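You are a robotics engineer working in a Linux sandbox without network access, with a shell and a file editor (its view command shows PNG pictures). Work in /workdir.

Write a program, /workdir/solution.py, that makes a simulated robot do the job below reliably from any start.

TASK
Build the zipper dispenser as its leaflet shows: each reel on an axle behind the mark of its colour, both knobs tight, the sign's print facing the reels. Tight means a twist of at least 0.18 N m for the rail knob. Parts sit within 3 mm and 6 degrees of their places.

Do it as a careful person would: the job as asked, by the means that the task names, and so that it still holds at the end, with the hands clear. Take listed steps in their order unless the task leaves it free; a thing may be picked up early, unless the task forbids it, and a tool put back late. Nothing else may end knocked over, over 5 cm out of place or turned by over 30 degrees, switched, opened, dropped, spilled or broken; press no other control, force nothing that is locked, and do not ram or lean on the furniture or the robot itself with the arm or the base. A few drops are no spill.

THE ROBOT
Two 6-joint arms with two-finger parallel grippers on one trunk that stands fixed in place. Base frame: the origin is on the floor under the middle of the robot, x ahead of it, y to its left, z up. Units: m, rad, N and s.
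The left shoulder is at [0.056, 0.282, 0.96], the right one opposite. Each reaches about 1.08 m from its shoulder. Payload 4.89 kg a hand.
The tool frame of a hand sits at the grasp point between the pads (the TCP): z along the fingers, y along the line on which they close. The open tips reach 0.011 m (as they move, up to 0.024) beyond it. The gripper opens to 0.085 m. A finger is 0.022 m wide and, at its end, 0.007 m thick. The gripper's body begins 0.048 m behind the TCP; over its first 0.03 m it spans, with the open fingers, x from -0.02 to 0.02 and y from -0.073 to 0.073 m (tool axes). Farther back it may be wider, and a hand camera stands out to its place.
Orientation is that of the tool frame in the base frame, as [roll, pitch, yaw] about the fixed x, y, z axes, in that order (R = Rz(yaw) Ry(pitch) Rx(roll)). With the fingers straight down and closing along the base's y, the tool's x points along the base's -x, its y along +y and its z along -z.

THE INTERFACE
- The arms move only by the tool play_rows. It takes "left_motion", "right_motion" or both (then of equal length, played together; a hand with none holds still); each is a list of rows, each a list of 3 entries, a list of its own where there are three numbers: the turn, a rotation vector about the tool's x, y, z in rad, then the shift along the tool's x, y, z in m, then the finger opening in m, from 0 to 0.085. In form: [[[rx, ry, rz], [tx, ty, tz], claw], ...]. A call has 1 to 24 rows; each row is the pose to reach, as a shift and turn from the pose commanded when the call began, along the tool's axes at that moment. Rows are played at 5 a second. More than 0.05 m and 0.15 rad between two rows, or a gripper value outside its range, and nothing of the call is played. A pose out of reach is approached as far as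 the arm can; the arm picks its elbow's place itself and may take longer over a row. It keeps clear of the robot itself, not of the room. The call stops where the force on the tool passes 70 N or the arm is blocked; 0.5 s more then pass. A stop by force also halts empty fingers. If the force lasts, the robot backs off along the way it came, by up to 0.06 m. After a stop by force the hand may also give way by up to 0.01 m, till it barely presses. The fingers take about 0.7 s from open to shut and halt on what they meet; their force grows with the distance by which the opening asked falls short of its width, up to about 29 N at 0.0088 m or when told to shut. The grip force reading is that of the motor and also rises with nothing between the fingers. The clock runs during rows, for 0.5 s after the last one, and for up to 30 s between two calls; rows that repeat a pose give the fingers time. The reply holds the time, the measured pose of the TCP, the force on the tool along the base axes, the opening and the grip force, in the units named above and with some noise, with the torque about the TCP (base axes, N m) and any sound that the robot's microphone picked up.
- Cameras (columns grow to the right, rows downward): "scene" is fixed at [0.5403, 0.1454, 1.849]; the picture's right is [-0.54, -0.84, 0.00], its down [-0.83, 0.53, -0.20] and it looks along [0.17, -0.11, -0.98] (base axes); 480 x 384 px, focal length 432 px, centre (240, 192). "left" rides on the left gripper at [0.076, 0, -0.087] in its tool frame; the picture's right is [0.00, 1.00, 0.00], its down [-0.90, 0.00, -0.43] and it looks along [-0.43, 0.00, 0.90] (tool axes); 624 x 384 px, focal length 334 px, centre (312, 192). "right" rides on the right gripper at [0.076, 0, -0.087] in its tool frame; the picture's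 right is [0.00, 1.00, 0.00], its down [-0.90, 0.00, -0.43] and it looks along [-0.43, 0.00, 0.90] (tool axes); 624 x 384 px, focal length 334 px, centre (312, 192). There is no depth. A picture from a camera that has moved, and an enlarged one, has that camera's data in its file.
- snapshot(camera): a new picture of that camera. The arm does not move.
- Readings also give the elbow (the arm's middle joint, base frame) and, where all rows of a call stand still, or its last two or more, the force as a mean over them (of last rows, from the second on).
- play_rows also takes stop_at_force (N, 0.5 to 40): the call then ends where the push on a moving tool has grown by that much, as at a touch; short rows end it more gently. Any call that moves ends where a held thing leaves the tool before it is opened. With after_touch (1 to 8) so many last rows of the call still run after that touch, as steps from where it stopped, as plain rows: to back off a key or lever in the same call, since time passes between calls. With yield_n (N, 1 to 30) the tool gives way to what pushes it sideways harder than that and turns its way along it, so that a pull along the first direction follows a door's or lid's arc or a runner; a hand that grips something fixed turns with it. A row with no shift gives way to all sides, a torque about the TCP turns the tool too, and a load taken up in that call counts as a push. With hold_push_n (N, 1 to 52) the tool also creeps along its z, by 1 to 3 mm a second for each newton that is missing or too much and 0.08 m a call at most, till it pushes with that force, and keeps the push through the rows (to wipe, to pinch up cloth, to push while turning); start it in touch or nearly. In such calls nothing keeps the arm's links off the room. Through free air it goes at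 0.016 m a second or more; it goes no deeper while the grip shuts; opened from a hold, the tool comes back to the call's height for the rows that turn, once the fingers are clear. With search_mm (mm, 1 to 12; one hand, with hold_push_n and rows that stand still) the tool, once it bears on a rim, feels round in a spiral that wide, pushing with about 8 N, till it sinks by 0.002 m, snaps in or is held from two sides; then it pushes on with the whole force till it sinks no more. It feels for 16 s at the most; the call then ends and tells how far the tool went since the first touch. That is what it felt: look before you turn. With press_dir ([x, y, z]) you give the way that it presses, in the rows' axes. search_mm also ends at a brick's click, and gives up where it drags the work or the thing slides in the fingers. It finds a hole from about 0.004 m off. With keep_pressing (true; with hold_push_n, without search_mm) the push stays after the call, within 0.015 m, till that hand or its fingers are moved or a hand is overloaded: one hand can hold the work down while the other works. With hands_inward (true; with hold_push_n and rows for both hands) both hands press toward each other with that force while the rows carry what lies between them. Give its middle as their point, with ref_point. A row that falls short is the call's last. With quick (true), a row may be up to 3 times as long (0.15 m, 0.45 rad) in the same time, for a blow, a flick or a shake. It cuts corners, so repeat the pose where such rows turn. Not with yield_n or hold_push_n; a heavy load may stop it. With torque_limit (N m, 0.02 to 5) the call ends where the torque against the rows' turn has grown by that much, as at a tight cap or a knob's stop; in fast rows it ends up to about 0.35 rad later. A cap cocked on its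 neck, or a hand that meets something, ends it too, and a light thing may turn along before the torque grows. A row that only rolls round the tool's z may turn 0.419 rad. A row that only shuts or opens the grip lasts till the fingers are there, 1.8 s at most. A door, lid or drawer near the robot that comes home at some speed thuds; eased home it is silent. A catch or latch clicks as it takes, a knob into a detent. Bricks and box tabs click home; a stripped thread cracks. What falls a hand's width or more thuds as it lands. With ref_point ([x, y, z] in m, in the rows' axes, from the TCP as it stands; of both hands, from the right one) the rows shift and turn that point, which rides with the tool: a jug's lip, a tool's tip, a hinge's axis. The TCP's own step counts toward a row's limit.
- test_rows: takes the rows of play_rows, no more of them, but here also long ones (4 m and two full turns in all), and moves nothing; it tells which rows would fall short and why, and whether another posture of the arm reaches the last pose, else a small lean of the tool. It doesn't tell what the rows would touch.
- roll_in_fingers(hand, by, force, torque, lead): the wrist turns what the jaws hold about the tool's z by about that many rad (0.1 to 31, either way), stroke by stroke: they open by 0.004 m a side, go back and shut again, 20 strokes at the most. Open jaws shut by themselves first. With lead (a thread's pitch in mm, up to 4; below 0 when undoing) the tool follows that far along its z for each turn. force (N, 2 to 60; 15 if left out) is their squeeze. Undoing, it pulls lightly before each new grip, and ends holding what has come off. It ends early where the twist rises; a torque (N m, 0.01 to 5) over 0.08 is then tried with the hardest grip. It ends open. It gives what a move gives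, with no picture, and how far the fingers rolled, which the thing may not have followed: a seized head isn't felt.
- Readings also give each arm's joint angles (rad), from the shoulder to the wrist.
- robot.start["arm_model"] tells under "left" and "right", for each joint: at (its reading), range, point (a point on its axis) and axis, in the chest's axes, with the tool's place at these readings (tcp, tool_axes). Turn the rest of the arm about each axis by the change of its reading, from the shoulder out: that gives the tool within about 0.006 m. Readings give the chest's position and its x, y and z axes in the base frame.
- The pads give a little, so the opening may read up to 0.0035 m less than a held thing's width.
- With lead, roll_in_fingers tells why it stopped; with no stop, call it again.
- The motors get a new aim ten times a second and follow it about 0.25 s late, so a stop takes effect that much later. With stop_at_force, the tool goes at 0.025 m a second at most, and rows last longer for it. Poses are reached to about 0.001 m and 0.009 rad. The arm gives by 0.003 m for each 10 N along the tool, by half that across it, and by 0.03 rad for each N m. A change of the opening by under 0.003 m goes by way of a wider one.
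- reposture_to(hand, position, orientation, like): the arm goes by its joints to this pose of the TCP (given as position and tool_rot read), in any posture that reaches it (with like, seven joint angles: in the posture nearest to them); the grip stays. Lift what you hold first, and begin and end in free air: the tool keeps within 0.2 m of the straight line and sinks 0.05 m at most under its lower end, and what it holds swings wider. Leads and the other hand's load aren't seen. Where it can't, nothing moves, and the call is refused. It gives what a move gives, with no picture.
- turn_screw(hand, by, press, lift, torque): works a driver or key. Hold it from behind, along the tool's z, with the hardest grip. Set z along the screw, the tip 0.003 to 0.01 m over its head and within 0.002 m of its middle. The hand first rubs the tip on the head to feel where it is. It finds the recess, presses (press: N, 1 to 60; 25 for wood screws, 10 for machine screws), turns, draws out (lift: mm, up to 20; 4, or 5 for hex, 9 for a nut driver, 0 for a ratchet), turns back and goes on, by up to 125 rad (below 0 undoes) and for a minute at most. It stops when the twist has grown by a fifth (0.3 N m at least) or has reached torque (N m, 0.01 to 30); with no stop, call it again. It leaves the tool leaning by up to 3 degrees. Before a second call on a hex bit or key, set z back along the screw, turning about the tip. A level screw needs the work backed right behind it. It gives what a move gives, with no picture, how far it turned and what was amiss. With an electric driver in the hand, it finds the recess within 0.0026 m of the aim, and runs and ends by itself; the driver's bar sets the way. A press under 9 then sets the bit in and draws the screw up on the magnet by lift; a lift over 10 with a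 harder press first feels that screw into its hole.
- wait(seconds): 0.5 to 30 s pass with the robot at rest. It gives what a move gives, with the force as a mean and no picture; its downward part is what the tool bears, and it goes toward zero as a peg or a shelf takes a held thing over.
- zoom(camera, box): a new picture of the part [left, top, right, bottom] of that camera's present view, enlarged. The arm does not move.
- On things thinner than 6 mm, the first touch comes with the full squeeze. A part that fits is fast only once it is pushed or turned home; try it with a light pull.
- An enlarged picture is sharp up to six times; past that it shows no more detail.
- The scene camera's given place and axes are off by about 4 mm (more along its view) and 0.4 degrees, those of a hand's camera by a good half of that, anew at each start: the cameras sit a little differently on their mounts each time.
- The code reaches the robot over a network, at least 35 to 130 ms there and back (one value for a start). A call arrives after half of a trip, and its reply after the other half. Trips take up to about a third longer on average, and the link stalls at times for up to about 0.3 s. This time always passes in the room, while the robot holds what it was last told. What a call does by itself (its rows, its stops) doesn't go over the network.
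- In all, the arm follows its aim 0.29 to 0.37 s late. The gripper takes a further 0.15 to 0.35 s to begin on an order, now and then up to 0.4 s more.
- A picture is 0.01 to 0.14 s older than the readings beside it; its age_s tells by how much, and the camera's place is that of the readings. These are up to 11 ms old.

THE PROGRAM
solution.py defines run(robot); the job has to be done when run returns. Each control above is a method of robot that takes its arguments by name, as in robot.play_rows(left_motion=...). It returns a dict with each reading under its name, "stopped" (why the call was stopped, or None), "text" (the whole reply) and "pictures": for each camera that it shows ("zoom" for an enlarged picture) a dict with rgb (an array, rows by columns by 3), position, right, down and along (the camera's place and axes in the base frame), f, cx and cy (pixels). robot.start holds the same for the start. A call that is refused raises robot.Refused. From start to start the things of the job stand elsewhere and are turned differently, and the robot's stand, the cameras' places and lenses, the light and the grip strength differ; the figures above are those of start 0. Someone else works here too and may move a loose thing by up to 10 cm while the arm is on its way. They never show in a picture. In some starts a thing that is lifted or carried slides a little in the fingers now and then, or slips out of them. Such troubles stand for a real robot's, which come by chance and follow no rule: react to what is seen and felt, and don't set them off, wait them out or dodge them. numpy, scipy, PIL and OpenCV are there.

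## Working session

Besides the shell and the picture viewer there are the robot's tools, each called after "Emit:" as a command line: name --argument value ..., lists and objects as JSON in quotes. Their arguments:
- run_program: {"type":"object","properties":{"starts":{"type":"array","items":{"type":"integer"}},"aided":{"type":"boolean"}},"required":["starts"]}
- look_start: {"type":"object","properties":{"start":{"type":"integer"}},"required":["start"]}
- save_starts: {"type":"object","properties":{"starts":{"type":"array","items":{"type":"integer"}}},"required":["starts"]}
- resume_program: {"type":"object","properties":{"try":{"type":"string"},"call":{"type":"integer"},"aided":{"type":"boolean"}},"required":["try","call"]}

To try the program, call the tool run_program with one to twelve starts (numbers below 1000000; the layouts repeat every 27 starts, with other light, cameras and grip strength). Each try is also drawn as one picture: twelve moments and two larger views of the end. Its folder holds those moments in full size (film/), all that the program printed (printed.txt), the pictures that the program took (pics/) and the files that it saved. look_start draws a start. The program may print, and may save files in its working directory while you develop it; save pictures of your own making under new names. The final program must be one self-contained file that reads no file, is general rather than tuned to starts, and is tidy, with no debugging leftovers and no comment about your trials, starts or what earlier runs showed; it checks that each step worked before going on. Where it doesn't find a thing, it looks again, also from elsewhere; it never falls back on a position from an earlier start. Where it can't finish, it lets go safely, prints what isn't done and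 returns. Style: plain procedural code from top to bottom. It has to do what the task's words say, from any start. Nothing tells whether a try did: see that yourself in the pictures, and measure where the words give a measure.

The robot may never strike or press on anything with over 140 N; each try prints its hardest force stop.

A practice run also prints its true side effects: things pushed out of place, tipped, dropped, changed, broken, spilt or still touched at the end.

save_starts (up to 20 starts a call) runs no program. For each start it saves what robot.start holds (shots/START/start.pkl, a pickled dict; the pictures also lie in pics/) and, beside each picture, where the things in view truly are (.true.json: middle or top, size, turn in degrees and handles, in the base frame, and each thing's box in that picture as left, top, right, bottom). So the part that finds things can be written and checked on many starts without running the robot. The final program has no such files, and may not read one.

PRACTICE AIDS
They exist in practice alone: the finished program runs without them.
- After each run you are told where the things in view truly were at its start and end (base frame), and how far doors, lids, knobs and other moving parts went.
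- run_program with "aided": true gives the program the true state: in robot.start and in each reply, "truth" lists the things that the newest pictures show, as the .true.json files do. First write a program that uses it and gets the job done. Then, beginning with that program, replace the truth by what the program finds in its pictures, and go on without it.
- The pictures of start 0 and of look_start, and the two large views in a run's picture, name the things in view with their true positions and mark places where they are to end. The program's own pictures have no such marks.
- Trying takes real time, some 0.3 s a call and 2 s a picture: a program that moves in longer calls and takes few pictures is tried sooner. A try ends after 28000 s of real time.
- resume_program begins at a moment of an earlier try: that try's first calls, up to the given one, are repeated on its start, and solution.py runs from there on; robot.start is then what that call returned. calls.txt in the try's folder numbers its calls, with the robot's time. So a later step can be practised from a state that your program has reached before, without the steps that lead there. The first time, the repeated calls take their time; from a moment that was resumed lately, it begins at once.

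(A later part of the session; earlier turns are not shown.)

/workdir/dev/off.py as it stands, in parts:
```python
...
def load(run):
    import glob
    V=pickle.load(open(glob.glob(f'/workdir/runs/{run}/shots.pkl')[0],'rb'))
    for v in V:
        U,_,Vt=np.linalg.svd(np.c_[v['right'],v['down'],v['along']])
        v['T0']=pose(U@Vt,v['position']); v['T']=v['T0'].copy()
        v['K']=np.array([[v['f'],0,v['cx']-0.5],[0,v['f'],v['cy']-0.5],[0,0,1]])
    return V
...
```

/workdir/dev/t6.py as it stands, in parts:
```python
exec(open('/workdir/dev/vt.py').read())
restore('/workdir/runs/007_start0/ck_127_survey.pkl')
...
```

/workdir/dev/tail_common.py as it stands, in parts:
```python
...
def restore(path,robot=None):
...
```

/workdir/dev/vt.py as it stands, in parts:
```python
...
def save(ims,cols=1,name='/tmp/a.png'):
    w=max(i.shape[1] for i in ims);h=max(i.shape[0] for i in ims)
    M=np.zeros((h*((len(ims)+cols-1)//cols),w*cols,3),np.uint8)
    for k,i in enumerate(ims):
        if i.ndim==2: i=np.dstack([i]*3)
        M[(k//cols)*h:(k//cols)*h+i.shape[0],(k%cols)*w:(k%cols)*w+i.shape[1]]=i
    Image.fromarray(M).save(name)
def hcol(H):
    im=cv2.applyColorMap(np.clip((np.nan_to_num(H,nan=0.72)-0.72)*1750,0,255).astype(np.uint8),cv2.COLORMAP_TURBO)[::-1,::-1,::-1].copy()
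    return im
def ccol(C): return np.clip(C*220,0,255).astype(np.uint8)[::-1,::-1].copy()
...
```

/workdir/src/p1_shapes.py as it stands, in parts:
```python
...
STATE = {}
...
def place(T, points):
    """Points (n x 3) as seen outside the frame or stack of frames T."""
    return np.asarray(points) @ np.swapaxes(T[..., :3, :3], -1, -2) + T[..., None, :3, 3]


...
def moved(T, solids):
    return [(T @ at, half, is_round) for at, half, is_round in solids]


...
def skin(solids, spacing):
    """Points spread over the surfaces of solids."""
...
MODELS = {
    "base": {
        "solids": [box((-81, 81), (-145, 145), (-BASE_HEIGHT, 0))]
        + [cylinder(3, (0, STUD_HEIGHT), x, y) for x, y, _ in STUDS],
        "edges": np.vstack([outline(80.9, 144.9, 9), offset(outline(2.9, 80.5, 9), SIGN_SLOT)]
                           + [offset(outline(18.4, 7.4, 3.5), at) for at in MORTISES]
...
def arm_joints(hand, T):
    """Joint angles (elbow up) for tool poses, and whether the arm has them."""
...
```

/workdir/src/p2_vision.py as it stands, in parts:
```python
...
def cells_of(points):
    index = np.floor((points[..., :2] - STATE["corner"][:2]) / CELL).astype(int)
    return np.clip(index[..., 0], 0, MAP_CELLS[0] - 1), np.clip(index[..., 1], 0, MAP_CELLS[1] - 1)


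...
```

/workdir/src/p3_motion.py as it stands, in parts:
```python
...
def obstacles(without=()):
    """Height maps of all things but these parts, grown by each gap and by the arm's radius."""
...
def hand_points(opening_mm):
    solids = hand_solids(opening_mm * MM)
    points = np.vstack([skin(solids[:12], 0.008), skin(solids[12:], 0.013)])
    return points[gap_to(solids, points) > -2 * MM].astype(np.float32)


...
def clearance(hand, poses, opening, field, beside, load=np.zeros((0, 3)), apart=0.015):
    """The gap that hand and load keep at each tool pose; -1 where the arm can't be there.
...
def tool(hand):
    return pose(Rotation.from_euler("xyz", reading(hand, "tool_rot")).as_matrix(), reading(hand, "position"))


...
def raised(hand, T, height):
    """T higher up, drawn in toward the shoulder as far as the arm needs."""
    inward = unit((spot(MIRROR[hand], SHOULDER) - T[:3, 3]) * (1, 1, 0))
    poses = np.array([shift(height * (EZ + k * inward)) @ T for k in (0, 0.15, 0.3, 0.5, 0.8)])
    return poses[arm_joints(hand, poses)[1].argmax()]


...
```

```bash
cd /workdir && cat src/p6_task.py; cat dev/tail_common.py dev/tail_log.py dev/vt.py dev/ed.py tr.py
```

```text
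# --------------------------------------------------------------- the steps

def region(T, x, y, z):
    """Points over a box (mm) in the frame T."""
    return place(T, skin([box(x, y, z)], 0.015))


def insert(hand, goal, way, anchor, sights, force, short=2 * MM, beyond=3 * MM):
    """Lines the held part up and pushes it along its way, till no more than short is left."""
    carry(hand, goal, way)
    for _ in range(4):
        aim = line_up(hand, goal, way, anchor, sights)
        if push(hand, aim, way, force, beyond=beyond) < short:
            return
        slide(hand, shift(way) @ aim, 0.004)
    raise Trouble(f"the {STATE['held'][hand]['kind']} doesn't go in")


def leave_seated(hand, goal):
    """Lets go of a part and makes sure that it sits at its goal; gives that part."""
    part = STATE["held"][hand]
    let_go(hand)
    part["pose"] = goal
    views = [picture(either, middle_of(part), 0.22) for either in HANDS if not is_parked(either)]
    if not is_seated(part, against_base(views)):
        raise Trouble(f"the {part['kind']} doesn't sit in its place")
    part["seat"] = inv(STATE["base"]["pose"]) @ goal
    return part


def fit_upright(mortise):
    goals, way = same_poses("upright", on_base(mortise)), 0.022 * EZ
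    hand, goal = fetch(candidates("upright", goals, way), goals, way)
    insert(hand, goal, way, STATE["base"], [region(goal, (-18, 18), (-7, 7), (4, 50))], 15, beyond=6 * MM)
    return leave_seated(hand, goal)


def fit_rail(middle):
    goals, way = same_poses("rail", on_base(middle)), (STUD_HEIGHT + 6) * MM * EZ
    hand, goal = fetch(candidates("rail", goals, way), goals, way)
    ends = [region(on_base(stud), (-9, 9), (-13, 13), (15, 46)) for stud in STUDS]
    insert(hand, goal, way, STATE["base"], ends, 5)
    return leave_seated(hand, goal)


def fit_knob(stud):
    goals, way = same_poses("knob", on_base(stud, RAIL_HEIGHT)), (STUD_HEIGHT - RAIL_HEIGHT + 7) * MM * EZ
    begun = [knob for knob in loose_parts("knob") if distance(knob["pose"], goals[0]) < 0.012 and inspect(knob)]
    if begun:
        picking = pick_costs(begun[0], obstacles(begun), most_lean=0.05)
        plan = best_plan("knob", picking, picking)
        hand, goal = plan["hand"], goals[0]
        take_hold(begun[0], plan)
    else:
        hand, goal = fetch(candidates("knob", goals, way), goals, way, most_lean=0.05)
        insert(hand, goal, way, STATE["base"], [region(goal, (-13, 13), (-13, 13), (3, 22))], 4, 7.5 * MM)
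    for _ in range(6):
        stopped = call("roll_in_fingers", hand=hand, by=25, force=20, torque=KNOB_TORQUE, lead=1.0)["stopped"]
        STATE["aim"][hand] = tool(hand)
        if stopped and "torque asked for" in stopped:
            return leave_seated(hand, goal)
    let_go(hand)
    raise Trouble("the knob doesn't get tight")


def tape_hue(reel):
    rings = ((42.5, 8), (42.5, -8), (33, 13.5), (33, -13.5))
    points = place(reel["pose"], np.vstack([circle(*ring, 1, 48)[:, :3] for ring in rings]))
    return hue(colour_at(reel["views"], points[points[:, 2] >= np.percentile(points[:, 2], 80)], solids_of(reel)))


def reel_for(mark):
    """The loose reel that goes behind a mark, when each free mark gets the reel most like it."""
    marks = [free for free in MARKS if (fit_reel, free) not in STATE["placed"]]
    reels = loose_parts("reel")
    reels += itertools.islice(confirmed_doubts("reel"), max(len(marks) - len(reels), 0))
    if len(reels) < len(marks):
        raise Trouble("a reel is not to be seen")
    unlike = np.array([[np.sum((tape - STATE["hues"][free]) ** 2) for free in marks] for tape in map(tape_hue, reels)])
    order = min(itertools.permutations(range(len(reels)), len(marks)),
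                key=lambda order: unlike[order, range(len(marks))].sum())
    return reels[order[marks.index(mark)]]


def axle_in(reel):
    """How far along its bore a reel's views show an axle; None if they show none."""
    slack, others = (3e-4, 3e-4, 0.003, 0.01, 0.01, 0.01), all_solids()
    fits = [fit({"kind": "axle", "pose": reel["pose"] @ shift(z * EZ)}, reel["views"], 2 * MM, others, slack, reel["pose"])
            for z in np.arange(-0.016, 0.017, 0.004)]
    best = max(fits, key=lambda axle: axle["support"])
    return spot(inv(reel["pose"]), middle_of(best))[2] if best["support"] > 0.45 else None


def thread_axle(reel):
    """Pushes an axle through a reel's bore."""
    goals, length = same_poses("axle", reel["pose"]), 0.043
    ways = length * goals[:, :3, 2]
    hand, goal = fetch(candidates("axle", goals, ways), goals, ways)
    axle = STATE["held"][hand]
    STATE["threaded"] = True
    insert(hand, goal, length * goal[:3, 2], reel, [region(goal, (-8, 8), (-8, 8), (14, 40))], 2.5, 4 * MM, -1 * MM)
    let_go(hand)
    STATE["parts"] = [part for part in STATE["parts"] if part is not axle]


def centre_axle(reel, offset):
    """Pinches the axle's ends, so that it stands out alike on both sides of the reel."""
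    middle, axis = middle_of(reel), reel["pose"][:3, 2]
    ways = [spot(turn(a * axis), -EZ) for a in np.radians(np.arange(-45, 46, 15))]
    pinches = np.array([frame(z, np.cross(side * axis, z), middle + (4 * MM - tip_reach(AXLE_LENGTH)) * z)
                        for z in ways for side in (1, -1)])
    hand, opening = nearer_hand(middle), min(AXLE_LENGTH + ROOM + 2 * abs(offset), WIDEST)
    park(other(hand))
    set_claw(hand, opening)
    free = clearance(hand, pinches, opening, obstacles([reel]), [PARKED[other(hand)]]) >= 2 * MM
    if not go_to_best(hand, pinches[free] @ shift(-APPROACH * EZ), 3 * (1 + pinches[free, 2, 2])):
        raise Trouble("there is no way to the axle's ends")
    over = STATE["aim"][hand]
    stopped = go_straight(hand, over @ shift(APPROACH * EZ), 0.005, stop_at_force=3)
    width = opening if stopped else set_claw(hand, AXLE_LENGTH - 4 * MM)
    set_claw(hand, opening)
    go_straight(hand, over)
    if abs(width - AXLE_LENGTH) > 2.5 * MM:
        raise Trouble("the axle isn't felt in the reel")


def fit_reel(mark):
    seat = on_base((MORTISES[0][0], mark[1], 0), AXLE_HEIGHT) @ turn(np.pi / 2 * EX)
    goals, way = same_poses("reel", seat), 0.028 * EZ
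    reel = reel_for(mark)
    if not inspect(reel):
        raise Trouble("the reel isn't where it was")
    offset = axle_in(reel) if STATE["threaded"] else None
    if offset is None:
        thread_axle(reel)
        if not inspect(reel):
            raise Trouble("the reel didn't stay in its cradle")
        offset = axle_in(reel) or 0
    centre_axle(reel, offset)
    hand, goal = fetch([reel], goals, way)
    insert(hand, goal, way, STATE["base"], [region(seat, (-8, 8), (18, 36), (-25, 25))], 3)
    leave_seated(hand, goal)
    STATE["threaded"] = False
    return reel


def print_forward(sign):
    """The sign, its pose turned so that the printed side, with its blue band on top, is toward -x."""
    band = np.array([(-3, y, z) for y in range(-72, 73, 12) for z in (110, 125, 144)]) * MM
    middle = shift(0.075 * EZ)
    poses = [sign["pose"] @ middle @ turn(np.pi * axis) @ inv(middle) for axis in (0 * EZ, EX, EY, EZ)]
    views = sign["views"] + nearest_views(STATE["map"]["views"], middle_of(sign), 12)
    hues = np.array([hue(colour_at(views, place(T, band), solids_of(sign))) for T in poses])
    sign["pose"] = poses[np.argmax(hues[:, 2] - hues[:, 0])]
    return sign


def fit_sign(slot):
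    goals, way = on_base(slot, -SLOT_DEPTH)[None], (SLOT_DEPTH + 6) * MM * EZ
    hand, goal = fetch(map(print_forward, candidates("sign", goals, way)), goals, way, most_lean=1.45)
    corners = [region(goal, (-3, 3), (y - 8, y + 8), (SLOT_DEPTH + 2, SLOT_DEPTH + 25)) for y in (76, -76)]
    insert(hand, goal, way, STATE["base"], corners, 5, beyond=8 * MM)
    return leave_seated(hand, goal)


# ----------------------------------------------------------------- the job

STEPS = {(step, at): f"{name} {number}" if len(places) > 1 else name
         for step, name, places in ((fit_upright, "upright", MORTISES), (fit_rail, "rail", [RAIL_MIDDLE]),
                                    (fit_knob, "knob", STUDS), (fit_reel, "reel", MARKS),
                                    (fit_sign, "sign", [SIGN_SLOT]))
         for number, at in enumerate(places, 1)}
MOST_TRIES = 5


def begin(robot):
    pictures = robot.start["pictures"]
    STATE.update(robot=robot, readings=dict(robot.start), held={}, parts=[], placed={}, refuted=[], threaded=False,
                 chance=np.random.default_rng(0), claw={hand: WIDEST for hand in HANDS},
                 mount={camera: np.eye(4) for camera in pictures},
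                 white={hand: np.full(3, 200.0) for hand in HANDS})
    STATE["aim"] = {hand: tool(hand) for hand in HANDS}
    STATE["lens"] = {camera: make_view(shot, camera, (), WIDEST if camera in HANDS else None)
                     for camera, shot in pictures.items()}


def build():
    """Takes the steps that are left, in the leaflet's order, and looks the result over."""
    if "hues" not in STATE:
        find_base()
    clear_hands()
    survey()
    for step, at in STEPS:
        if (step, at) not in STATE["placed"]:
            STATE["placed"][step, at] = step(at)
    clear_hands()
    views = sweep("right", [-0.09]) + sweep("left", [0.09])
    follow_base(views)
    check_placed(views)


def run(robot):
    begin(robot)
    tries = collections.Counter()
    while len(STATE["placed"]) < len(STEPS) and max(tries.values(), default=0) < MOST_TRIES:
        try:
            build()
        except (Trouble, robot.Refused) as trouble:
            print(f"Looking the bench over again: {trouble}")
        tries[len(STATE["placed"])] += 1
    try:
        clear_hands()
    except (Trouble, robot.Refused) as trouble:
        print(f"The hands aren't clear: {trouble}")
    left = [name for step, name in STEPS.items() if step not in STATE["placed"]]
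    print("Not done: " + ", ".join(left) if left else "The dispenser is built.")


# ======================= development only
import pickle, time, os, sys
np.set_printoptions(precision=1,suppress=True,linewidth=200)
DEV={'calls':0,'t0':time.time(),'n':0}
_call=call
def call(name,**kw):
    DEV['calls']+=1
    r=_call(name,**kw)
    if r.get('stopped'): log(f"    {name} stopped:",r['stopped'][:110])
    if 'truth' in r: DEV['truth']=r['truth']
    for line in r.get('text','').split('\n'):
        if line.startswith(('sound','heard')) or 'microphone' in line: log('    SOUND',line[:150])
    return r
def log(*a): print(f"[{DEV['calls']} t={STATE['readings'].get('t',0):.0f} real={time.time()-DEV['t0']:.0f}]",*a,flush=True,file=DEV.get('logfile',sys.stdout))
class Pk(pickle.Pickler):
    def persistent_id(self,o):
        if isinstance(o,dict) and 'tones' in o:
            if 'file' not in o:
                DEV['n']+=1;o['file']=f"{DEV['dir']}/v{DEV['calls']}_{DEV['n']}.pkl"
                pickle.dump({k:v for k,v in o.items() if k!='tones'},open(os.path.basename(o['file']),'wb'))
            return o['file']
        if o is STATE.get('robot'): return 'robot'
        if callable(o) and getattr(o,'__name__','').startswith('fit_'): return 'fn:'+o.__name__
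class Uk(pickle.Unpickler):
    memo_={}
    def persistent_load(self,f):
        if f=='robot': return None
        if f.startswith('fn:'): return globals()[f[3:]]
        if f not in self.memo_:
            v=pickle.load(open(f,'rb'));v['tones']=tones_of(v['rgb']);v.setdefault('slack',0.0006);self.memo_[f]=v
        return self.memo_[f]
def checkpoint(tag):
    with open(f"ck_{DEV['calls']}_{tag}.pkl",'wb') as f: Pk(f).dump(STATE)
    log('checkpoint',tag)
def restore(path,robot=None):
    STATE.clear();STATE.update(Uk(open(path,'rb')).load());STATE['robot']=robot
    DEV['calls']=int(os.path.basename(path).split('_')[1])
    if 'placed' not in STATE:
        STATE['placed']={};STATE['threaded']=False;STATE['hues']=dict(zip(MARKS,STATE['hues']))
        for p in STATE['parts']:
            if p.get('placed'):
                p['seat']=inv(STATE['base']['pose'])@p['pose']
                k=min([k for k in STEPS if k[0].__name__=='fit_'+p['kind']],key=lambda k:abs(k[1][1]*MM-p['seat'][1,3]));STATE['placed'][k]=p
    if robot is not None: STATE['readings'].update(robot.start)
def show(part): 
    T=part['pose'];return f"{part['kind']} {middle_of(part)*1000} tilt {np.degrees(np.arccos(np.clip(T[2,2],-1,1))):.1f} yaw {np.degrees(np.arctan2(T[1,0],T[0,0])):.1f} sup {part.get('support',0):.2f}"
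def overlay(name,views,parts,others=()):
    ims=[]
    for view in views:
        im=view['rgb'].copy()
        for part in parts:
            if len(parts)==1 and len(views)>1 and 'correction' not in view: parts=[part]=[fit(part,[dict(view,slack=1e-5)],1.5*MM,others,(0.0006,)*3+(1e-4,)*3)]
            pts,miss,_,pix,found=match_edges(part,view,1.2*MM,list(others)+[s for p in parts if p is not part for s in solids_of(p)])
            ok=found&(np.abs(miss)<np.hypot(0.7*pix,0.35*MM))
            for p,o in zip(project(view,pts),ok): cv2.circle(im,tuple(int(round(x*16)) for x in p),22,(0,255,0) if o else (255,0,0),-1,cv2.LINE_AA,4)
        ims.append(im)
    cv2.imwrite(f"o{DEV['calls']:04d}_{name}.jpg",np.hstack(ims)[...,::-1])
DEV['dir']=os.getcwd();DEV['logfile']=open('log.txt','a')
def wrap(name,after):
    f=globals()[name]
    def g(*a,**k):
        t=time.process_time();r=f(*a,**k);after(r,time.process_time()-t,*a,**k);return r
    g.__name__=name;globals()[name]=g
def after_inspect(r,t,part):
    log('inspect',r,show(part),f'cpu {t:.1f}')
    overlay('inspect_'+part['kind'],DEV['views'][-3:] if not r else part['views'],[part],all_solids([part]))
wrap('inspect',after_inspect)
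DEV['views']=[]
def after_picture(r,t,*a,**k): DEV['views']=DEV['views'][-3:]+[r]
wrap('picture',after_picture)
def after_refit(r,t,part,views,others,slack,axes=None,*a,**k):
    who=sys._getframe(2).f_code.co_name
    if who=='on_anchor' or who=='inspect': return
    axes=shift(middle_of(part)) if axes is None else axes
    d=inv(axes)@r['pose']@inv(part['pose'])@axes
    log(' refit',who,part['kind'],f"sup {r['support']:.2f}",'moved',(middle_of(r)-middle_of(part))@axes[:3,:3]*1000,np.degrees(turn_vector(d)),*[f"{v['camera'][0]} {v['support']:.2f} {(spot(v['correction'],middle_of(part))-middle_of(part))*1000}" for v in views if 'correction' in v])
    anchor=sys._getframe(2).f_locals.get('anchor',STATE['base'] if who=='is_seated' else None)
    if len(views)<=4: overlay(who+'_'+part['kind'],views,[r]+([anchor] if anchor else []),all_solids([p for p in STATE['parts'] if p is anchor or (p['kind']==part['kind'] and distance(p['pose'],part['pose'])<0.012)]))
wrap('refit',after_refit)
_take_hold=take_hold
def take_hold(part,plan):
    G=plan['from']@inv(plan['grip']);H=plan['to']@inv(plan['grip'])
    log('plan',plan['hand'],f"cost {plan['cost']:.2f} w {plan['width']*1000:.0f}",'rest' if plan.get('rest') else '','z pick',G[:3,2]*100,'z place',H[:3,2]*100,'tcp in part',inv(plan['grip'])[:3,3]*1000,'to',plan['to'][:3,3]*1000,'skew %.0f'%np.degrees(offness(part,plan['from'])[1]))
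    _take_hold(part,plan)
    log(' picked, width',reading(plan['hand'],'grip_width')*1000,'force',reading(plan['hand'],'ft_force'))
def after_survey(r,t):
    log('survey',len(STATE['map']['views']),f'cpu {t:.0f}')
    for p in STATE['parts']: log('    ',show(p),f"lik {p.get('likeness',0):.2f}")
    for p in STATE['doubtful']:
        if p['support']>0.4: log('     ?',show(p),f"lik {p.get('likeness',0):.2f}")
    H=obstacles()[0]
    im=cv2.applyColorMap(np.clip((H-0.72)*1300,0,255).astype(np.uint8),cv2.COLORMAP_TURBO)[::-1,::-1]
    cv2.imwrite(f"map{DEV['calls']}.png",np.hstack([im,np.clip(STATE['map']['colours']*220,0,255).astype(np.uint8)[::-1,::-1,::-1]]))
wrap('survey',after_survey)
def after_push(r,t,hand,*a,**k): log('  push left %.1f'%(r*1000),reading(hand,'ft_force'),reading(hand,'moment')*1000)
wrap('push',after_push)
def after_axle_in(r,t,reel): log('  axle_in',r)
wrap('axle_in',after_axle_in)
def after_plan(r,t,part,*a): log(f'  plan_move cost {r["cost"]:.2f} cpu {t:.0f}')
wrap('plan_move',after_plan)
def after_claw(r,t,hand,o):
    if sys._getframe(2).f_code.co_name=='centre_axle': log('  pinch',o*1000,r*1000)
wrap('set_claw',after_claw)
def after_seated(r,t,part,views):
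    if not r: log('  NOT SEATED',show(part))
wrap('is_seated',after_seated)
class Trouble(Exception):
    def __init__(s,m):
        super().__init__(m);log('TROUBLE',m)
def before(name):
    f=globals()[name]
    def g(*a):
        log('=====',name,a);checkpoint(name[4:] if a else name);return f(*a)
    g.__name__=name;globals()[name]=g
for n in ('fit_upright','fit_rail','fit_knob','fit_reel','fit_sign','clear_hands'): before(n)
STEPS={(globals()[f.__name__],at):name for (f,at),name in STEPS.items()}
_run=run
def run(robot):
    import traceback
    try: _run(robot)
    except Exception: log(traceback.format_exc());print(traceback.format_exc()[-600:])
    log('END',len(STATE['placed']))
def resume_from(paths,skip=True):
    "makes run() go on from the checkpoint that suits the start"
    import glob
    def begin(robot):
        best=None
        for p in paths:
            p=glob.glob('/workdir/runs/'+p+'*.pkl')[0]
            r=Uk(open(p,'rb')).load()['readings']
            d=abs(r['t']-robot.start['t'])/100+sum(np.linalg.norm(np.subtract(r[h+'_position'],robot.start[h+'_position'])) for h in HANDS)
            if best is None or d<best[0]: best=(d,p)
        Uk.memo_.clear();restore(best[1],robot);log('resumed',best)
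    globals()['begin']=begin
    for name in ('survey','clear_hands') if skip else ():
        def once(name=name,f=globals()[name]): globals()[name]=f
        globals()[name]=once
import sys,pickle,time,glob,os
os.environ['OMP_NUM_THREADS']='1'
for f in sorted(glob.glob('/workdir/src/p*.py')): exec(compile(open(f).read(),f,'exec'))
from PIL import Image
np.set_printoptions(precision=2,suppress=True,linewidth=200)
def save(ims,cols=1,name='/tmp/a.png'):
    w=max(i.shape[1] for i in ims);h=max(i.shape[0] for i in ims)
    M=np.zeros((h*((len(ims)+cols-1)//cols),w*cols,3),np.uint8)
    for k,i in enumerate(ims):
        if i.ndim==2: i=np.dstack([i]*3)
        M[(k//cols)*h:(k//cols)*h+i.shape[0],(k%cols)*w:(k%cols)*w+i.shape[1]]=i
    Image.fromarray(M).save(name)
def hcol(H):
    im=cv2.applyColorMap(np.clip((np.nan_to_num(H,nan=0.72)-0.72)*1750,0,255).astype(np.uint8),cv2.COLORMAP_TURBO)[::-1,::-1,::-1].copy()
    return im
def ccol(C): return np.clip(C*220,0,255).astype(np.uint8)[::-1,::-1].copy()
def reset():
    STATE.clear();STATE.update(mount={c:np.eye(4) for c in HANDS+('scene',)},white={c:np.full(3,200.) for c in HANDS+('scene',)})
def draw(view,parts,others=(),k=1):
    im=cv2.resize(view['rgb'],None,fx=k,fy=k,interpolation=cv2.INTER_CUBIC)
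    for part in parts:
        pts,miss,_,pix,found=match_edges(part,view,1.2*MM,others)
        ok=found&(np.abs(miss)<np.hypot(0.7*pix,0.35*MM))
        for p,o in zip((project(view,pts)+0.5)*k-0.5,ok): cv2.circle(im,tuple(int(round(x*16)) for x in p),16,(0,255,0) if o else (255,0,0),-1,cv2.LINE_AA,4)
    return im
exec(open('/workdir/dev/tail_common.py').read())
class F:
    def __init__(s,name): s.name='/workdir/src/'+name; s.t=open(s.name).read()
    def rep(s,a,b):
        assert s.t.count(a)==1,(a,s.t.count(a)); s.t=s.t.replace(a,b); s.save()
    def fn(s,name,text):
        "replace a whole top-level function"
        a=s.t.index('def '+name+'('); b=s.t.find('\n\n\n',a); b=len(s.t) if b<0 else b
        s.t=s.t[:a]+text.strip('\n')+(s.t[b:] or '\n'); s.save()
    def save(s): open(s.name,'w').write(s.t)
p1,p2,p3,p4,p5,p6=[F(n) for n in ('p1_shapes.py','p2_vision.py','p3_motion.py','p4_survey.py','p5_grasp.py','p6_task.py')]
import json,glob,pickle,sys
import numpy as np
for s in sys.argv[1:]:
    st=pickle.load(open(f'shots/{s}/start.pkl','rb'))
    T={}
    for f in sorted(glob.glob(f'shots/{s}/pics/*.true.json')):
        for t in json.load(open(f))['things']:
            T[(t['name'],tuple(t['centre']))]=t
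    print('== start',s,'L',st['left_position'],'R',st['right_position'],'cam',st['pictures']['scene']['position'],st['pictures']['scene']['f'],st['pictures']['left']['f'],st['pictures']['right']['f'], st['chest position'])
    ref=[t for t in T.values() if t['name'].startswith('black')][0]
    print('   black',ref['centre'],ref['yaw'])
    for t in T.values():
        d=np.round(np.array(t['centre'])-ref['centre'],3)
        if 'upright' in t['name'] or 'rail' in t['name'] or 'knob' in t['name'] or 'sign' in t['name'] or 'base' in t['name']:
            print('  ',t['name'],t['centre'],'rel',d[:2],t['yaw'],t['tilt'],t['foot_top_z'])
```

```bash
cd /workdir/runs && cat 016_start3/log.txt | cut -c1-200; cat 016_start3/calls.txt; ls 016_start3; python3 -c "
import pickle
for s in range(12):
    try: st=pickle.load(open(f'/workdir/shots/{s}/start.pkl','rb'))
    except Exception as e: print(s,e); continue
    print(s,st['left_position'],st['left_tool_rot'],st['right_position'],st['right_tool_rot'],st['chest position'] if 'chest position' in st else '', st['left_joint angles'])
"
```

```text
[1 t=4 real=24] TROUBLE the left arm can't get out of the way
[2 t=4 real=37] TROUBLE the left arm can't get out of the way
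[3 t=4 real=47] TROUBLE the left arm can't get out of the way
[3 t=4 real=47] ===== clear_hands ()
[3 t=4 real=47] checkpoint clear_hands
[3 t=4 real=47] TROUBLE the left arm can't get out of the way
[3 t=4 real=47] END 0
1 4.4 s play_rows
2 22.2 s snapshot
3 28.9 s snapshot
calls.txt
ck_3_clear_hands.pkl
film
film.png
log.txt
pics
printed.txt
solution.py
v3_1.pkl
v3_2.pkl
v3_3.pkl
0 [0.555, 0.2714, 1.0648] [-3.141, 0.0, 3.142] [0.5461, -0.126, 1.0684] [3.14, 0.0, 3.14] [0.0, 0.0001, 0.9599] [0.028, 0.035, 0.0, 1.737, 1.772, 1.571, 0.028]
1 [0.6575, 0.1952, 1.0258] [3.142, 0.0, 3.14] [0.6123, -0.3299, 1.0344] [-3.141, 0.0, 3.14] [0.0, 0.0, 0.9601] [0.148, 0.344, 0.0, 1.466, 1.81, 1.571, 0.147]
2 [0.6734, 0.3299, 1.0912] [-3.142, 0.0, 3.142] [0.5189, -0.2118, 1.0563] [3.141, 0.0, 3.14] [0.0001, 0.0, 0.9601] [-0.073, 0.274, 0.0, 1.389, 1.663, 1.571, -0.073]
3 [0.6337, 0.3765, 1.07] [-3.142, 0.0, -3.142] [0.5972, -0.2629, 1.0647] [3.141, 0.0, -3.141] [0.0, -0.0001, 0.9601] [-0.161, 0.173, 0.0, 1.569, 1.742, 1.571, -0.161]
4 [0.5804, 0.2511, 1.0218] [-3.141, 0.0, 3.141] [0.6515, -0.4296, 1.0636] [-3.142, 0.0, 3.141] [-0.0, 0.0, 0.9599] [0.066, 0.133, 0.0, 1.742, 1.874, 1.571, 0.066]
5 [0.5057, 0.3201, 1.0692] [-3.141, 0.0, 3.141] [0.6862, -0.2642, 1.0278] [-3.142, 0.0, 3.141] [0.0, -0.0003, 0.9601] [-0.077, -0.115, 0.0, 1.868, 1.752, 1.571, -0.079]
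6 [0.5325, 0.3049, 1.0158] [-3.141, 0.0, -3.141] [0.5945, -0.2397, 1.0758] [-3.141, 0.0, -3.142] [0.0, 0.0001, 0.96] [-0.04, -0.009, 0.0, 1.909, 1.901, 1.571, -0.042]
7 [0.5189, 0.2121, 0.9947] [-3.141, 0.0, -3.141] [0.5932, -0.2511, 1.0709] [-3.142, 0.0, 3.142] [0.0001, -0.0001, 0.9598] [0.155, 0.052, 0.0, 1.904, 1.957, 1.571, 0.155]
8 [0.6588, 0.3046, 1.0718] [3.141, 0.0, 3.14] [0.6719, -0.3352, 1.0358] [3.141, 0.0, 3.142] [0.0, -0.0, 0.9599] [-0.031, 0.255, 0.0, 1.463, 1.717, 1.571, -0.033]
9 [0.559, 0.2645, 0.9973] [-3.142, 0.0, -3.141] [0.6564, -0.2582, 1.0723] [-3.141, 0.0, -3.142] [-0.0001, -0.0, 0.9601] [0.042, 0.096, 0.0, 1.85, 1.946, 1.571, 0.042]
10 [0.6794, 0.3129, 1.0662] [-3.142, 0.0, -3.141] [0.6918, -0.2764, 1.0477] [-3.141, 0.0, -3.141] [0.0001, -0.0, 0.9598] [-0.044, 0.302, 0.0, 1.417, 1.719, 1.571, -0.045]
11 [0.5828, 0.3328, 1.0044] [3.142, 0.0, -3.141] [0.6542, -0.1948, 1.0649] [-3.141, 0.0, -3.142] [0.0002, -0.0001, 0.96] [-0.091, 0.106, 0.0, 1.819, 1.925, 1.571, -0.091]
```

```bash
cd /workdir/runs && grep -v "^\S* t=\S* real=\S*      " 016_start1/log.txt | grep -v checkpoint | cut -c1-210 | sed -n 1,90p
```

```text
[28 t=70 real=42] ===== clear_hands ()
[163 t=266 real=435] survey 63 cpu 101
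[163 t=266 real=435] ===== fit_upright ((11, 112, 0),)
[168 t=306 real=464] inspect True upright [ 651.9 -191.2  776.5] tilt 0.1 yaw 103.5 sup 0.73 cpu 0.8
[168 t=306 real=465]   plan_move cost 0.24 cpu 0
[168 t=306 real=465] plan left cost 0.24 w 50  z pick [  -0.2   -0.  -100. ] z place [  -0.1    0.  -100. ] tcp in part [ 0.   0.  51.4] to [863.4  84.3 771.2] skew 0
[173 t=320 real=474]  refit take_hold upright sup 0.73 moved [ 0.7 -0.6 -0.4] [-0.1  0.1  0.1]
[176 t=328 real=478]  picked, width 50.2 force [-0.6 -0.5 -0.5]
[178 t=331 real=482]  refit check_grip upright sup 0.78 moved [ 0.4 -0.1 -0.9] [-0.  -0.2  0.1]
[181 t=337 real=488]  refit check_grip upright sup 0.90 moved [-0.8 -0.2 -0.5] [-0.2  0.4 -0.1]
[187 t=348 real=498]  refit line_up upright sup 0.78 moved [ 0.1 -0.3 -0.9] [-0.3 -0.   0.2] l 0.86 [-0.1  0.3  0.6] r 0.85 [-0.1 -0.1  0.4]
[190 t=356 real=510]   push left 0.7 [-2.3  1.5 10.7] [120. -20.  60.]
[194 t=360 real=515]  refit is_seated upright sup 0.87 moved [ 0.2 -0.3  0. ] [-1.  -0.1 -0. ] l 0.89 [0.  0.2 0.1] r 0.91 [-0.1 -0.3  0.4]
[194 t=360 real=515] ===== fit_upright ((11, 56, 0),)
[199 t=374 real=527] inspect True upright [ 769.7 -425.8  786.5] tilt 0.1 yaw -32.0 sup 0.81 cpu 0.9
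[199 t=374 real=527]   plan_move cost 0.56 cpu 0
[199 t=374 real=527] plan right cost 0.56 w 24  z pick [ 22.  -13.8 -96.6] z place [ 25.8   0.  -96.6] tcp in part [ 4.3 -0.  62.1] to [863.4  28.3 771.2] skew 0
[203 t=385 real=533]  refit take_hold upright sup 0.77 moved [-0.  -0.6  0.6] [-0.  -0.3  0.3]
[206 t=392 real=537]  picked, width 23.8 force [ 0.9 -0.1  1.1]
[208 t=395 real=541]  refit check_grip upright sup 0.77 moved [-0.3 -0.1  0. ] [-0.4  1.  -0.1]
[210 t=400 real=546]  refit check_grip upright sup 0.81 moved [0.  0.  0.2] [-0.1 -0.6 -0.2]
[215 t=408 real=557]  refit line_up upright sup 0.84 moved [ 0.2  0.1 -0.6] [ 0.1 -0.2  0.2] r 0.91 [ 0.1 -0.1 -0.1] l 0.90 [ 0.1  0.5 -0.1]
[218 t=416 real=568]   push left 0.0 [ 0.9 -2.2  8. ] [-70.  70. -10.]
[222 t=420 real=574]  refit is_seated upright sup 0.89 moved [-0.   0.3 -0.2] [0.  0.2 0.1] l 0.93 [ 0.   0.4 -0. ] r 0.94 [-0.5  0.   0.1]
[222 t=420 real=574] ===== fit_upright ((11, 0, 0),)
[228 t=437 real=586] inspect True upright [ 859.5 -407.2  786.8] tilt 2.9 yaw 74.4 sup 0.72 cpu 0.7
[228 t=437 real=586]   plan_move cost 0.29 cpu 0
[228 t=437 real=586] plan right cost 0.29 w 50  z pick [ 25.2  -2.1 -96.8] z place [ -0.1  25.9 -96.6] tcp in part [ 0.   4.5 50.9] to [863.4 -27.7 771.2] skew 0
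[232 t=446 real=592]  refit take_hold upright sup 0.86 moved [-0.1 -0.2  1.2] [0.3 0.2 0. ]
[235 t=453 real=597]  picked, width 50.1 force [-0.5  0.3  2. ]
[237 t=456 real=601]  refit check_grip upright sup 0.82 moved [-0.5 -0.4  0.7] [-0.3  0.4 -0.1]
[240 t=462 real=608]  refit check_grip upright sup 0.75 moved [-0.8 -0.3  0.6] [ 0.3  0.6 -0. ]
[245 t=470 real=616]  refit line_up upright sup 0.70 moved [ 0.9  0.2 -1.7] [-0.1 -1.2 -0.3] r 0.88 [-0.7 -0.7  0.2] l 0.85 [ 0.1 -0.2  0.3]
[248 t=477 real=628]   push left 0.7 [ 0.2 -2.7 10.2] [-100.  210.   60.]
[252 t=483 real=634]  refit is_seated upright sup 0.71 moved [ 0.6 -0.3 -0.2] [-0.2 -0.1  0.6] l 0.94 [-0.3  0.1  0.3] r 0.93 [-0.6 -0.4 -0. ]
[252 t=483 real=634] ===== fit_upright ((11, -56, 0),)
[258 t=499 real=645] inspect True upright [ 986.8 -388.7  776.8] tilt 0.1 yaw 73.7 sup 0.73 cpu 0.7
[258 t=499 real=656]   plan_move cost 1.36 cpu 12
[258 t=499 real=656] plan right cost 1.36 w 50  z pick [  8.2  -2.5 -99.6] z place [  -0.1    0.  -100. ] tcp in part [-0.  -0.  67.4] to [863.4 -83.7 771.2] skew 5
[261 t=516 real=665]  refit take_hold upright sup 0.60 moved [ 0.7 -0.8  0.3] [ 0.3 -0.1 -0. ]
[264 t=523 real=669]  picked, width 49.9 force [ 0.1 -0.1  1.1]
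[266 t=526 real=674]  refit check_grip upright sup 0.21 moved [-1.3 -0.3  3.6] [-0.3  4.4 -0. ]
[266 t=526 real=674] TROUBLE there is no way for the upright
[266 t=526 real=674] ===== clear_hands ()
[266 t=526 real=675] TROUBLE there is no way for the upright
[267 t=531 real=679]     play_rows stopped: stopped in row 10 (right hand): the force on the tool changed by as much as was asked; the commanded pose now 
[408 t=737 real=877]  refit follow_base base sup 0.96 moved [ 0.  -0.1 -0.3] [0. 0. 0.]
[408 t=737 real=902]  refit is_seated upright sup 0.85 moved [ 0.3  0.1 -0.1] [-0.5 -0.4  0. ]
[408 t=737 real=902]  refit is_seated upright sup 0.83 moved [-0.2  0.4  0.3] [0.5 0.2 0.2]
[408 t=737 real=902]  refit is_seated upright sup 0.81 moved [ 0.4 -0.4  0.6] [ 0.6  0.3 -0.3]
[408 t=737 real=932] survey 64 cpu 78
[408 t=737 real=932] ===== fit_upright ((11, -56, 0),)
[412 t=777 real=974] inspect True upright [ 986.5 -390.1  776.4] tilt 0.2 yaw 73.7 sup 0.79 cpu 0.6
[412 t=777 real=975]   plan_move cost 1.76 cpu 0
[412 t=777 real=975] plan right cost 1.76 w 24  z pick [ 14.2  47.8 -86.7] z place [ 49.9   0.1 -86.7] tcp in part [10.8 -0.  64.8] to [863.5 -83.7 770.9] skew 0
[416 t=788 real=986]  refit take_hold upright sup 0.72 moved [0.1 0.8 1.2] [-0.4  0.6 -0. ]
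[419 t=795 real=993]  picked, width 24.2 force [-0.5  0.   0.6]
[421 t=797 real=998]  refit check_grip upright sup 0.75 moved [-0.5 -0.1 -0.2] [ 0.2 -0.3  0.1]
[421 t=797 real=999] TROUBLE there is no way for the upright
[421 t=797 real=999] ===== clear_hands ()
[421 t=797 real=1001] TROUBLE there is no way for the upright
[422 t=802 real=1008]     play_rows stopped: stopped in row 10 (right hand): the force on the tool changed by as much as was asked; the commanded pose now 
[563 t=1009 real=1237]  refit follow_base base sup 0.95 moved [ 0.   0.1 -0.1] [0. 0. 0.]
[563 t=1009 real=1266]  refit is_seated upright sup 0.85 moved [ 0.2  0.1 -0. ] [-0.4 -0.1 -0.1]
[563 t=1009 real=1266]  refit is_seated upright sup 0.84 moved [-0.2 -0.   0.2] [0.3 0.1 0.1]
[563 t=1009 real=1266]  refit is_seated upright sup 0.81 moved [ 0.3 -0.3  0.3] [ 0.6  0.3 -0.3]
[563 t=1009 real=1311] survey 64 cpu 85
[563 t=1009 real=1311] ===== fit_upright ((11, -56, 0),)
[567 t=1049 real=1346] inspect True upright [ 987.2 -389.3  776.3] tilt 0.1 yaw 73.7 sup 0.82 cpu 0.7
[567 t=1049 real=1346]   plan_move cost 1.77 cpu 0
[567 t=1049 real=1346] plan right cost 1.77 w 24  z pick [ 14.2  47.9 -86.6] z place [ 49.9   0.1 -86.7] tcp in part [10.8 -0.  64.8] to [863.5 -83.6 770.8] skew 0
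[571 t=1060 real=1359]  refit take_hold upright sup 0.70 moved [0.3 0.9 1.3] [-0.4  0.6 -0.1]
[574 t=1066 real=1368]  picked, width 24.400000000000002 force [ 0.6  0.1 -0.1]
[576 t=1069 real=1375]  refit check_grip upright sup 0.68 moved [-0.2 -0.5 -0.4] [-1.  -0.1  0.3]
[576 t=1069 real=1377] TROUBLE there is no way for the upright
[576 t=1069 real=1377] ===== clear_hands ()
[576 t=1069 real=1378] TROUBLE there is no way for the upright
[577 t=1074 real=1385]     play_rows stopped: stopped in row 10 (right hand): the force on the tool changed by as much as was asked; the commanded pose now 
[580 t=1083 real=1395] END 3
```

```bash
cd /workdir && ls runs/016_start1/*.png runs/016_start1/ck* && cat > /tmp/t.py <<'E'
exec(open('/workdir/dev/vt.py').read())
restore(glob.glob('/workdir/runs/016_start1/ck_421*')[0])
hand='right';part=STATE['held'][hand]
field=obstacles([part])
load = skin(moved(part["grip"], MODELS[part["kind"]]["solids"]), 0.008)
T=tool(hand);print(T*1000, arm_joints(hand,T))
for h in (0,0.005,0.01,0.015,0.03,0.05,0.08,0.12,0.17):
    R=raised(hand,T,h)
    print(h,(R-T)[:3,3]*1000,clearance(hand,R,part['width'],field,[tool('left')],load),clearance(hand,R,part['width'],field,[tool('left')]),arm_joints(hand,R))
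im=hcol(field[0]);im2=ccol(STATE['map']['colours'])
i,j=cells_of(place(T,np.vstack([hand_points(24),load])))
im[::-1,::-1][i,j]=255
save([np.vstack([im[:,200:],im2[:,200:]]).repeat(2,0).repeat(2,1)])
E
python3 /tmp/t.py
```

```text
runs/016_start1/ck_163_upright.pkl
runs/016_start1/ck_194_upright.pkl
runs/016_start1/ck_222_upright.pkl
runs/016_start1/ck_252_upright.pkl
runs/016_start1/ck_266_clear_hands.pkl
runs/016_start1/ck_28_clear_hands.pkl
runs/016_start1/ck_408_upright.pkl
runs/016_start1/ck_421_clear_hands.pkl
runs/016_start1/ck_563_upright.pkl
runs/016_start1/ck_576_clear_hands.pkl
runs/016_start1/film.png
runs/016_start1/map163.png
runs/016_start1/map408.png
runs/016_start1/map563.png
[[-249.3 -958.7  137.   983.4]
 [-834.8  284.5  471.3 -399.5]
 [-490.8    3.1 -871.3  845.3]
 [   0.     0.     0.  1000. ]] (array([-0.3,  1.2,  0.5,  1.7,  1.1, -1.5]), np.True_)
0 [0. 0. 0.] 0.004 0.004 (array([-0.3,  1.2,  0.5,  1.7,  1.1, -1.5]), np.True_)
0.005 [0. 0. 5.] 0.004 0.004 (array([-0.3,  1.2,  0.5,  1.7,  1.1, -1.5]), np.True_)
0.01 [ 0.  0. 10.] 0.004 0.004 (array([-0.3,  1.2,  0.5,  1.7,  1.1, -1.5]), np.True_)
0.015 [ 0.  0. 15.] 0.004 0.004 (array([-0.3,  1.2,  0.5,  1.7,  1.1, -1.5]), np.True_)
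0.03 [ 0.  0. 30.] 0.004 0.004 (array([-0.3,  1.2,  0.5,  1.7,  1.1, -1.5]), np.True_)
0.05 [ 0.  0. 50.] 0.01 0.01 (array([-0.3,  1.2,  0.4,  1.6,  1.1, -1.5]), np.True_)
0.08 [ 0.  0. 80.] 0.01 0.01 (array([-0.3,  1.2,  0.4,  1.6,  1.1, -1.5]), np.True_)
0.12 [-18.   -0.4 120. ] 0.01 0.015 (array([-0.3,  1.1,  0.4,  1.5,  1.1, -1.5]), np.True_)
0.17 [-25.5  -0.6 170. ] 0.015 0.015 (array([-0.3,  1.1,  0.4,  1.4,  1.1, -1.5]), np.True_)
```

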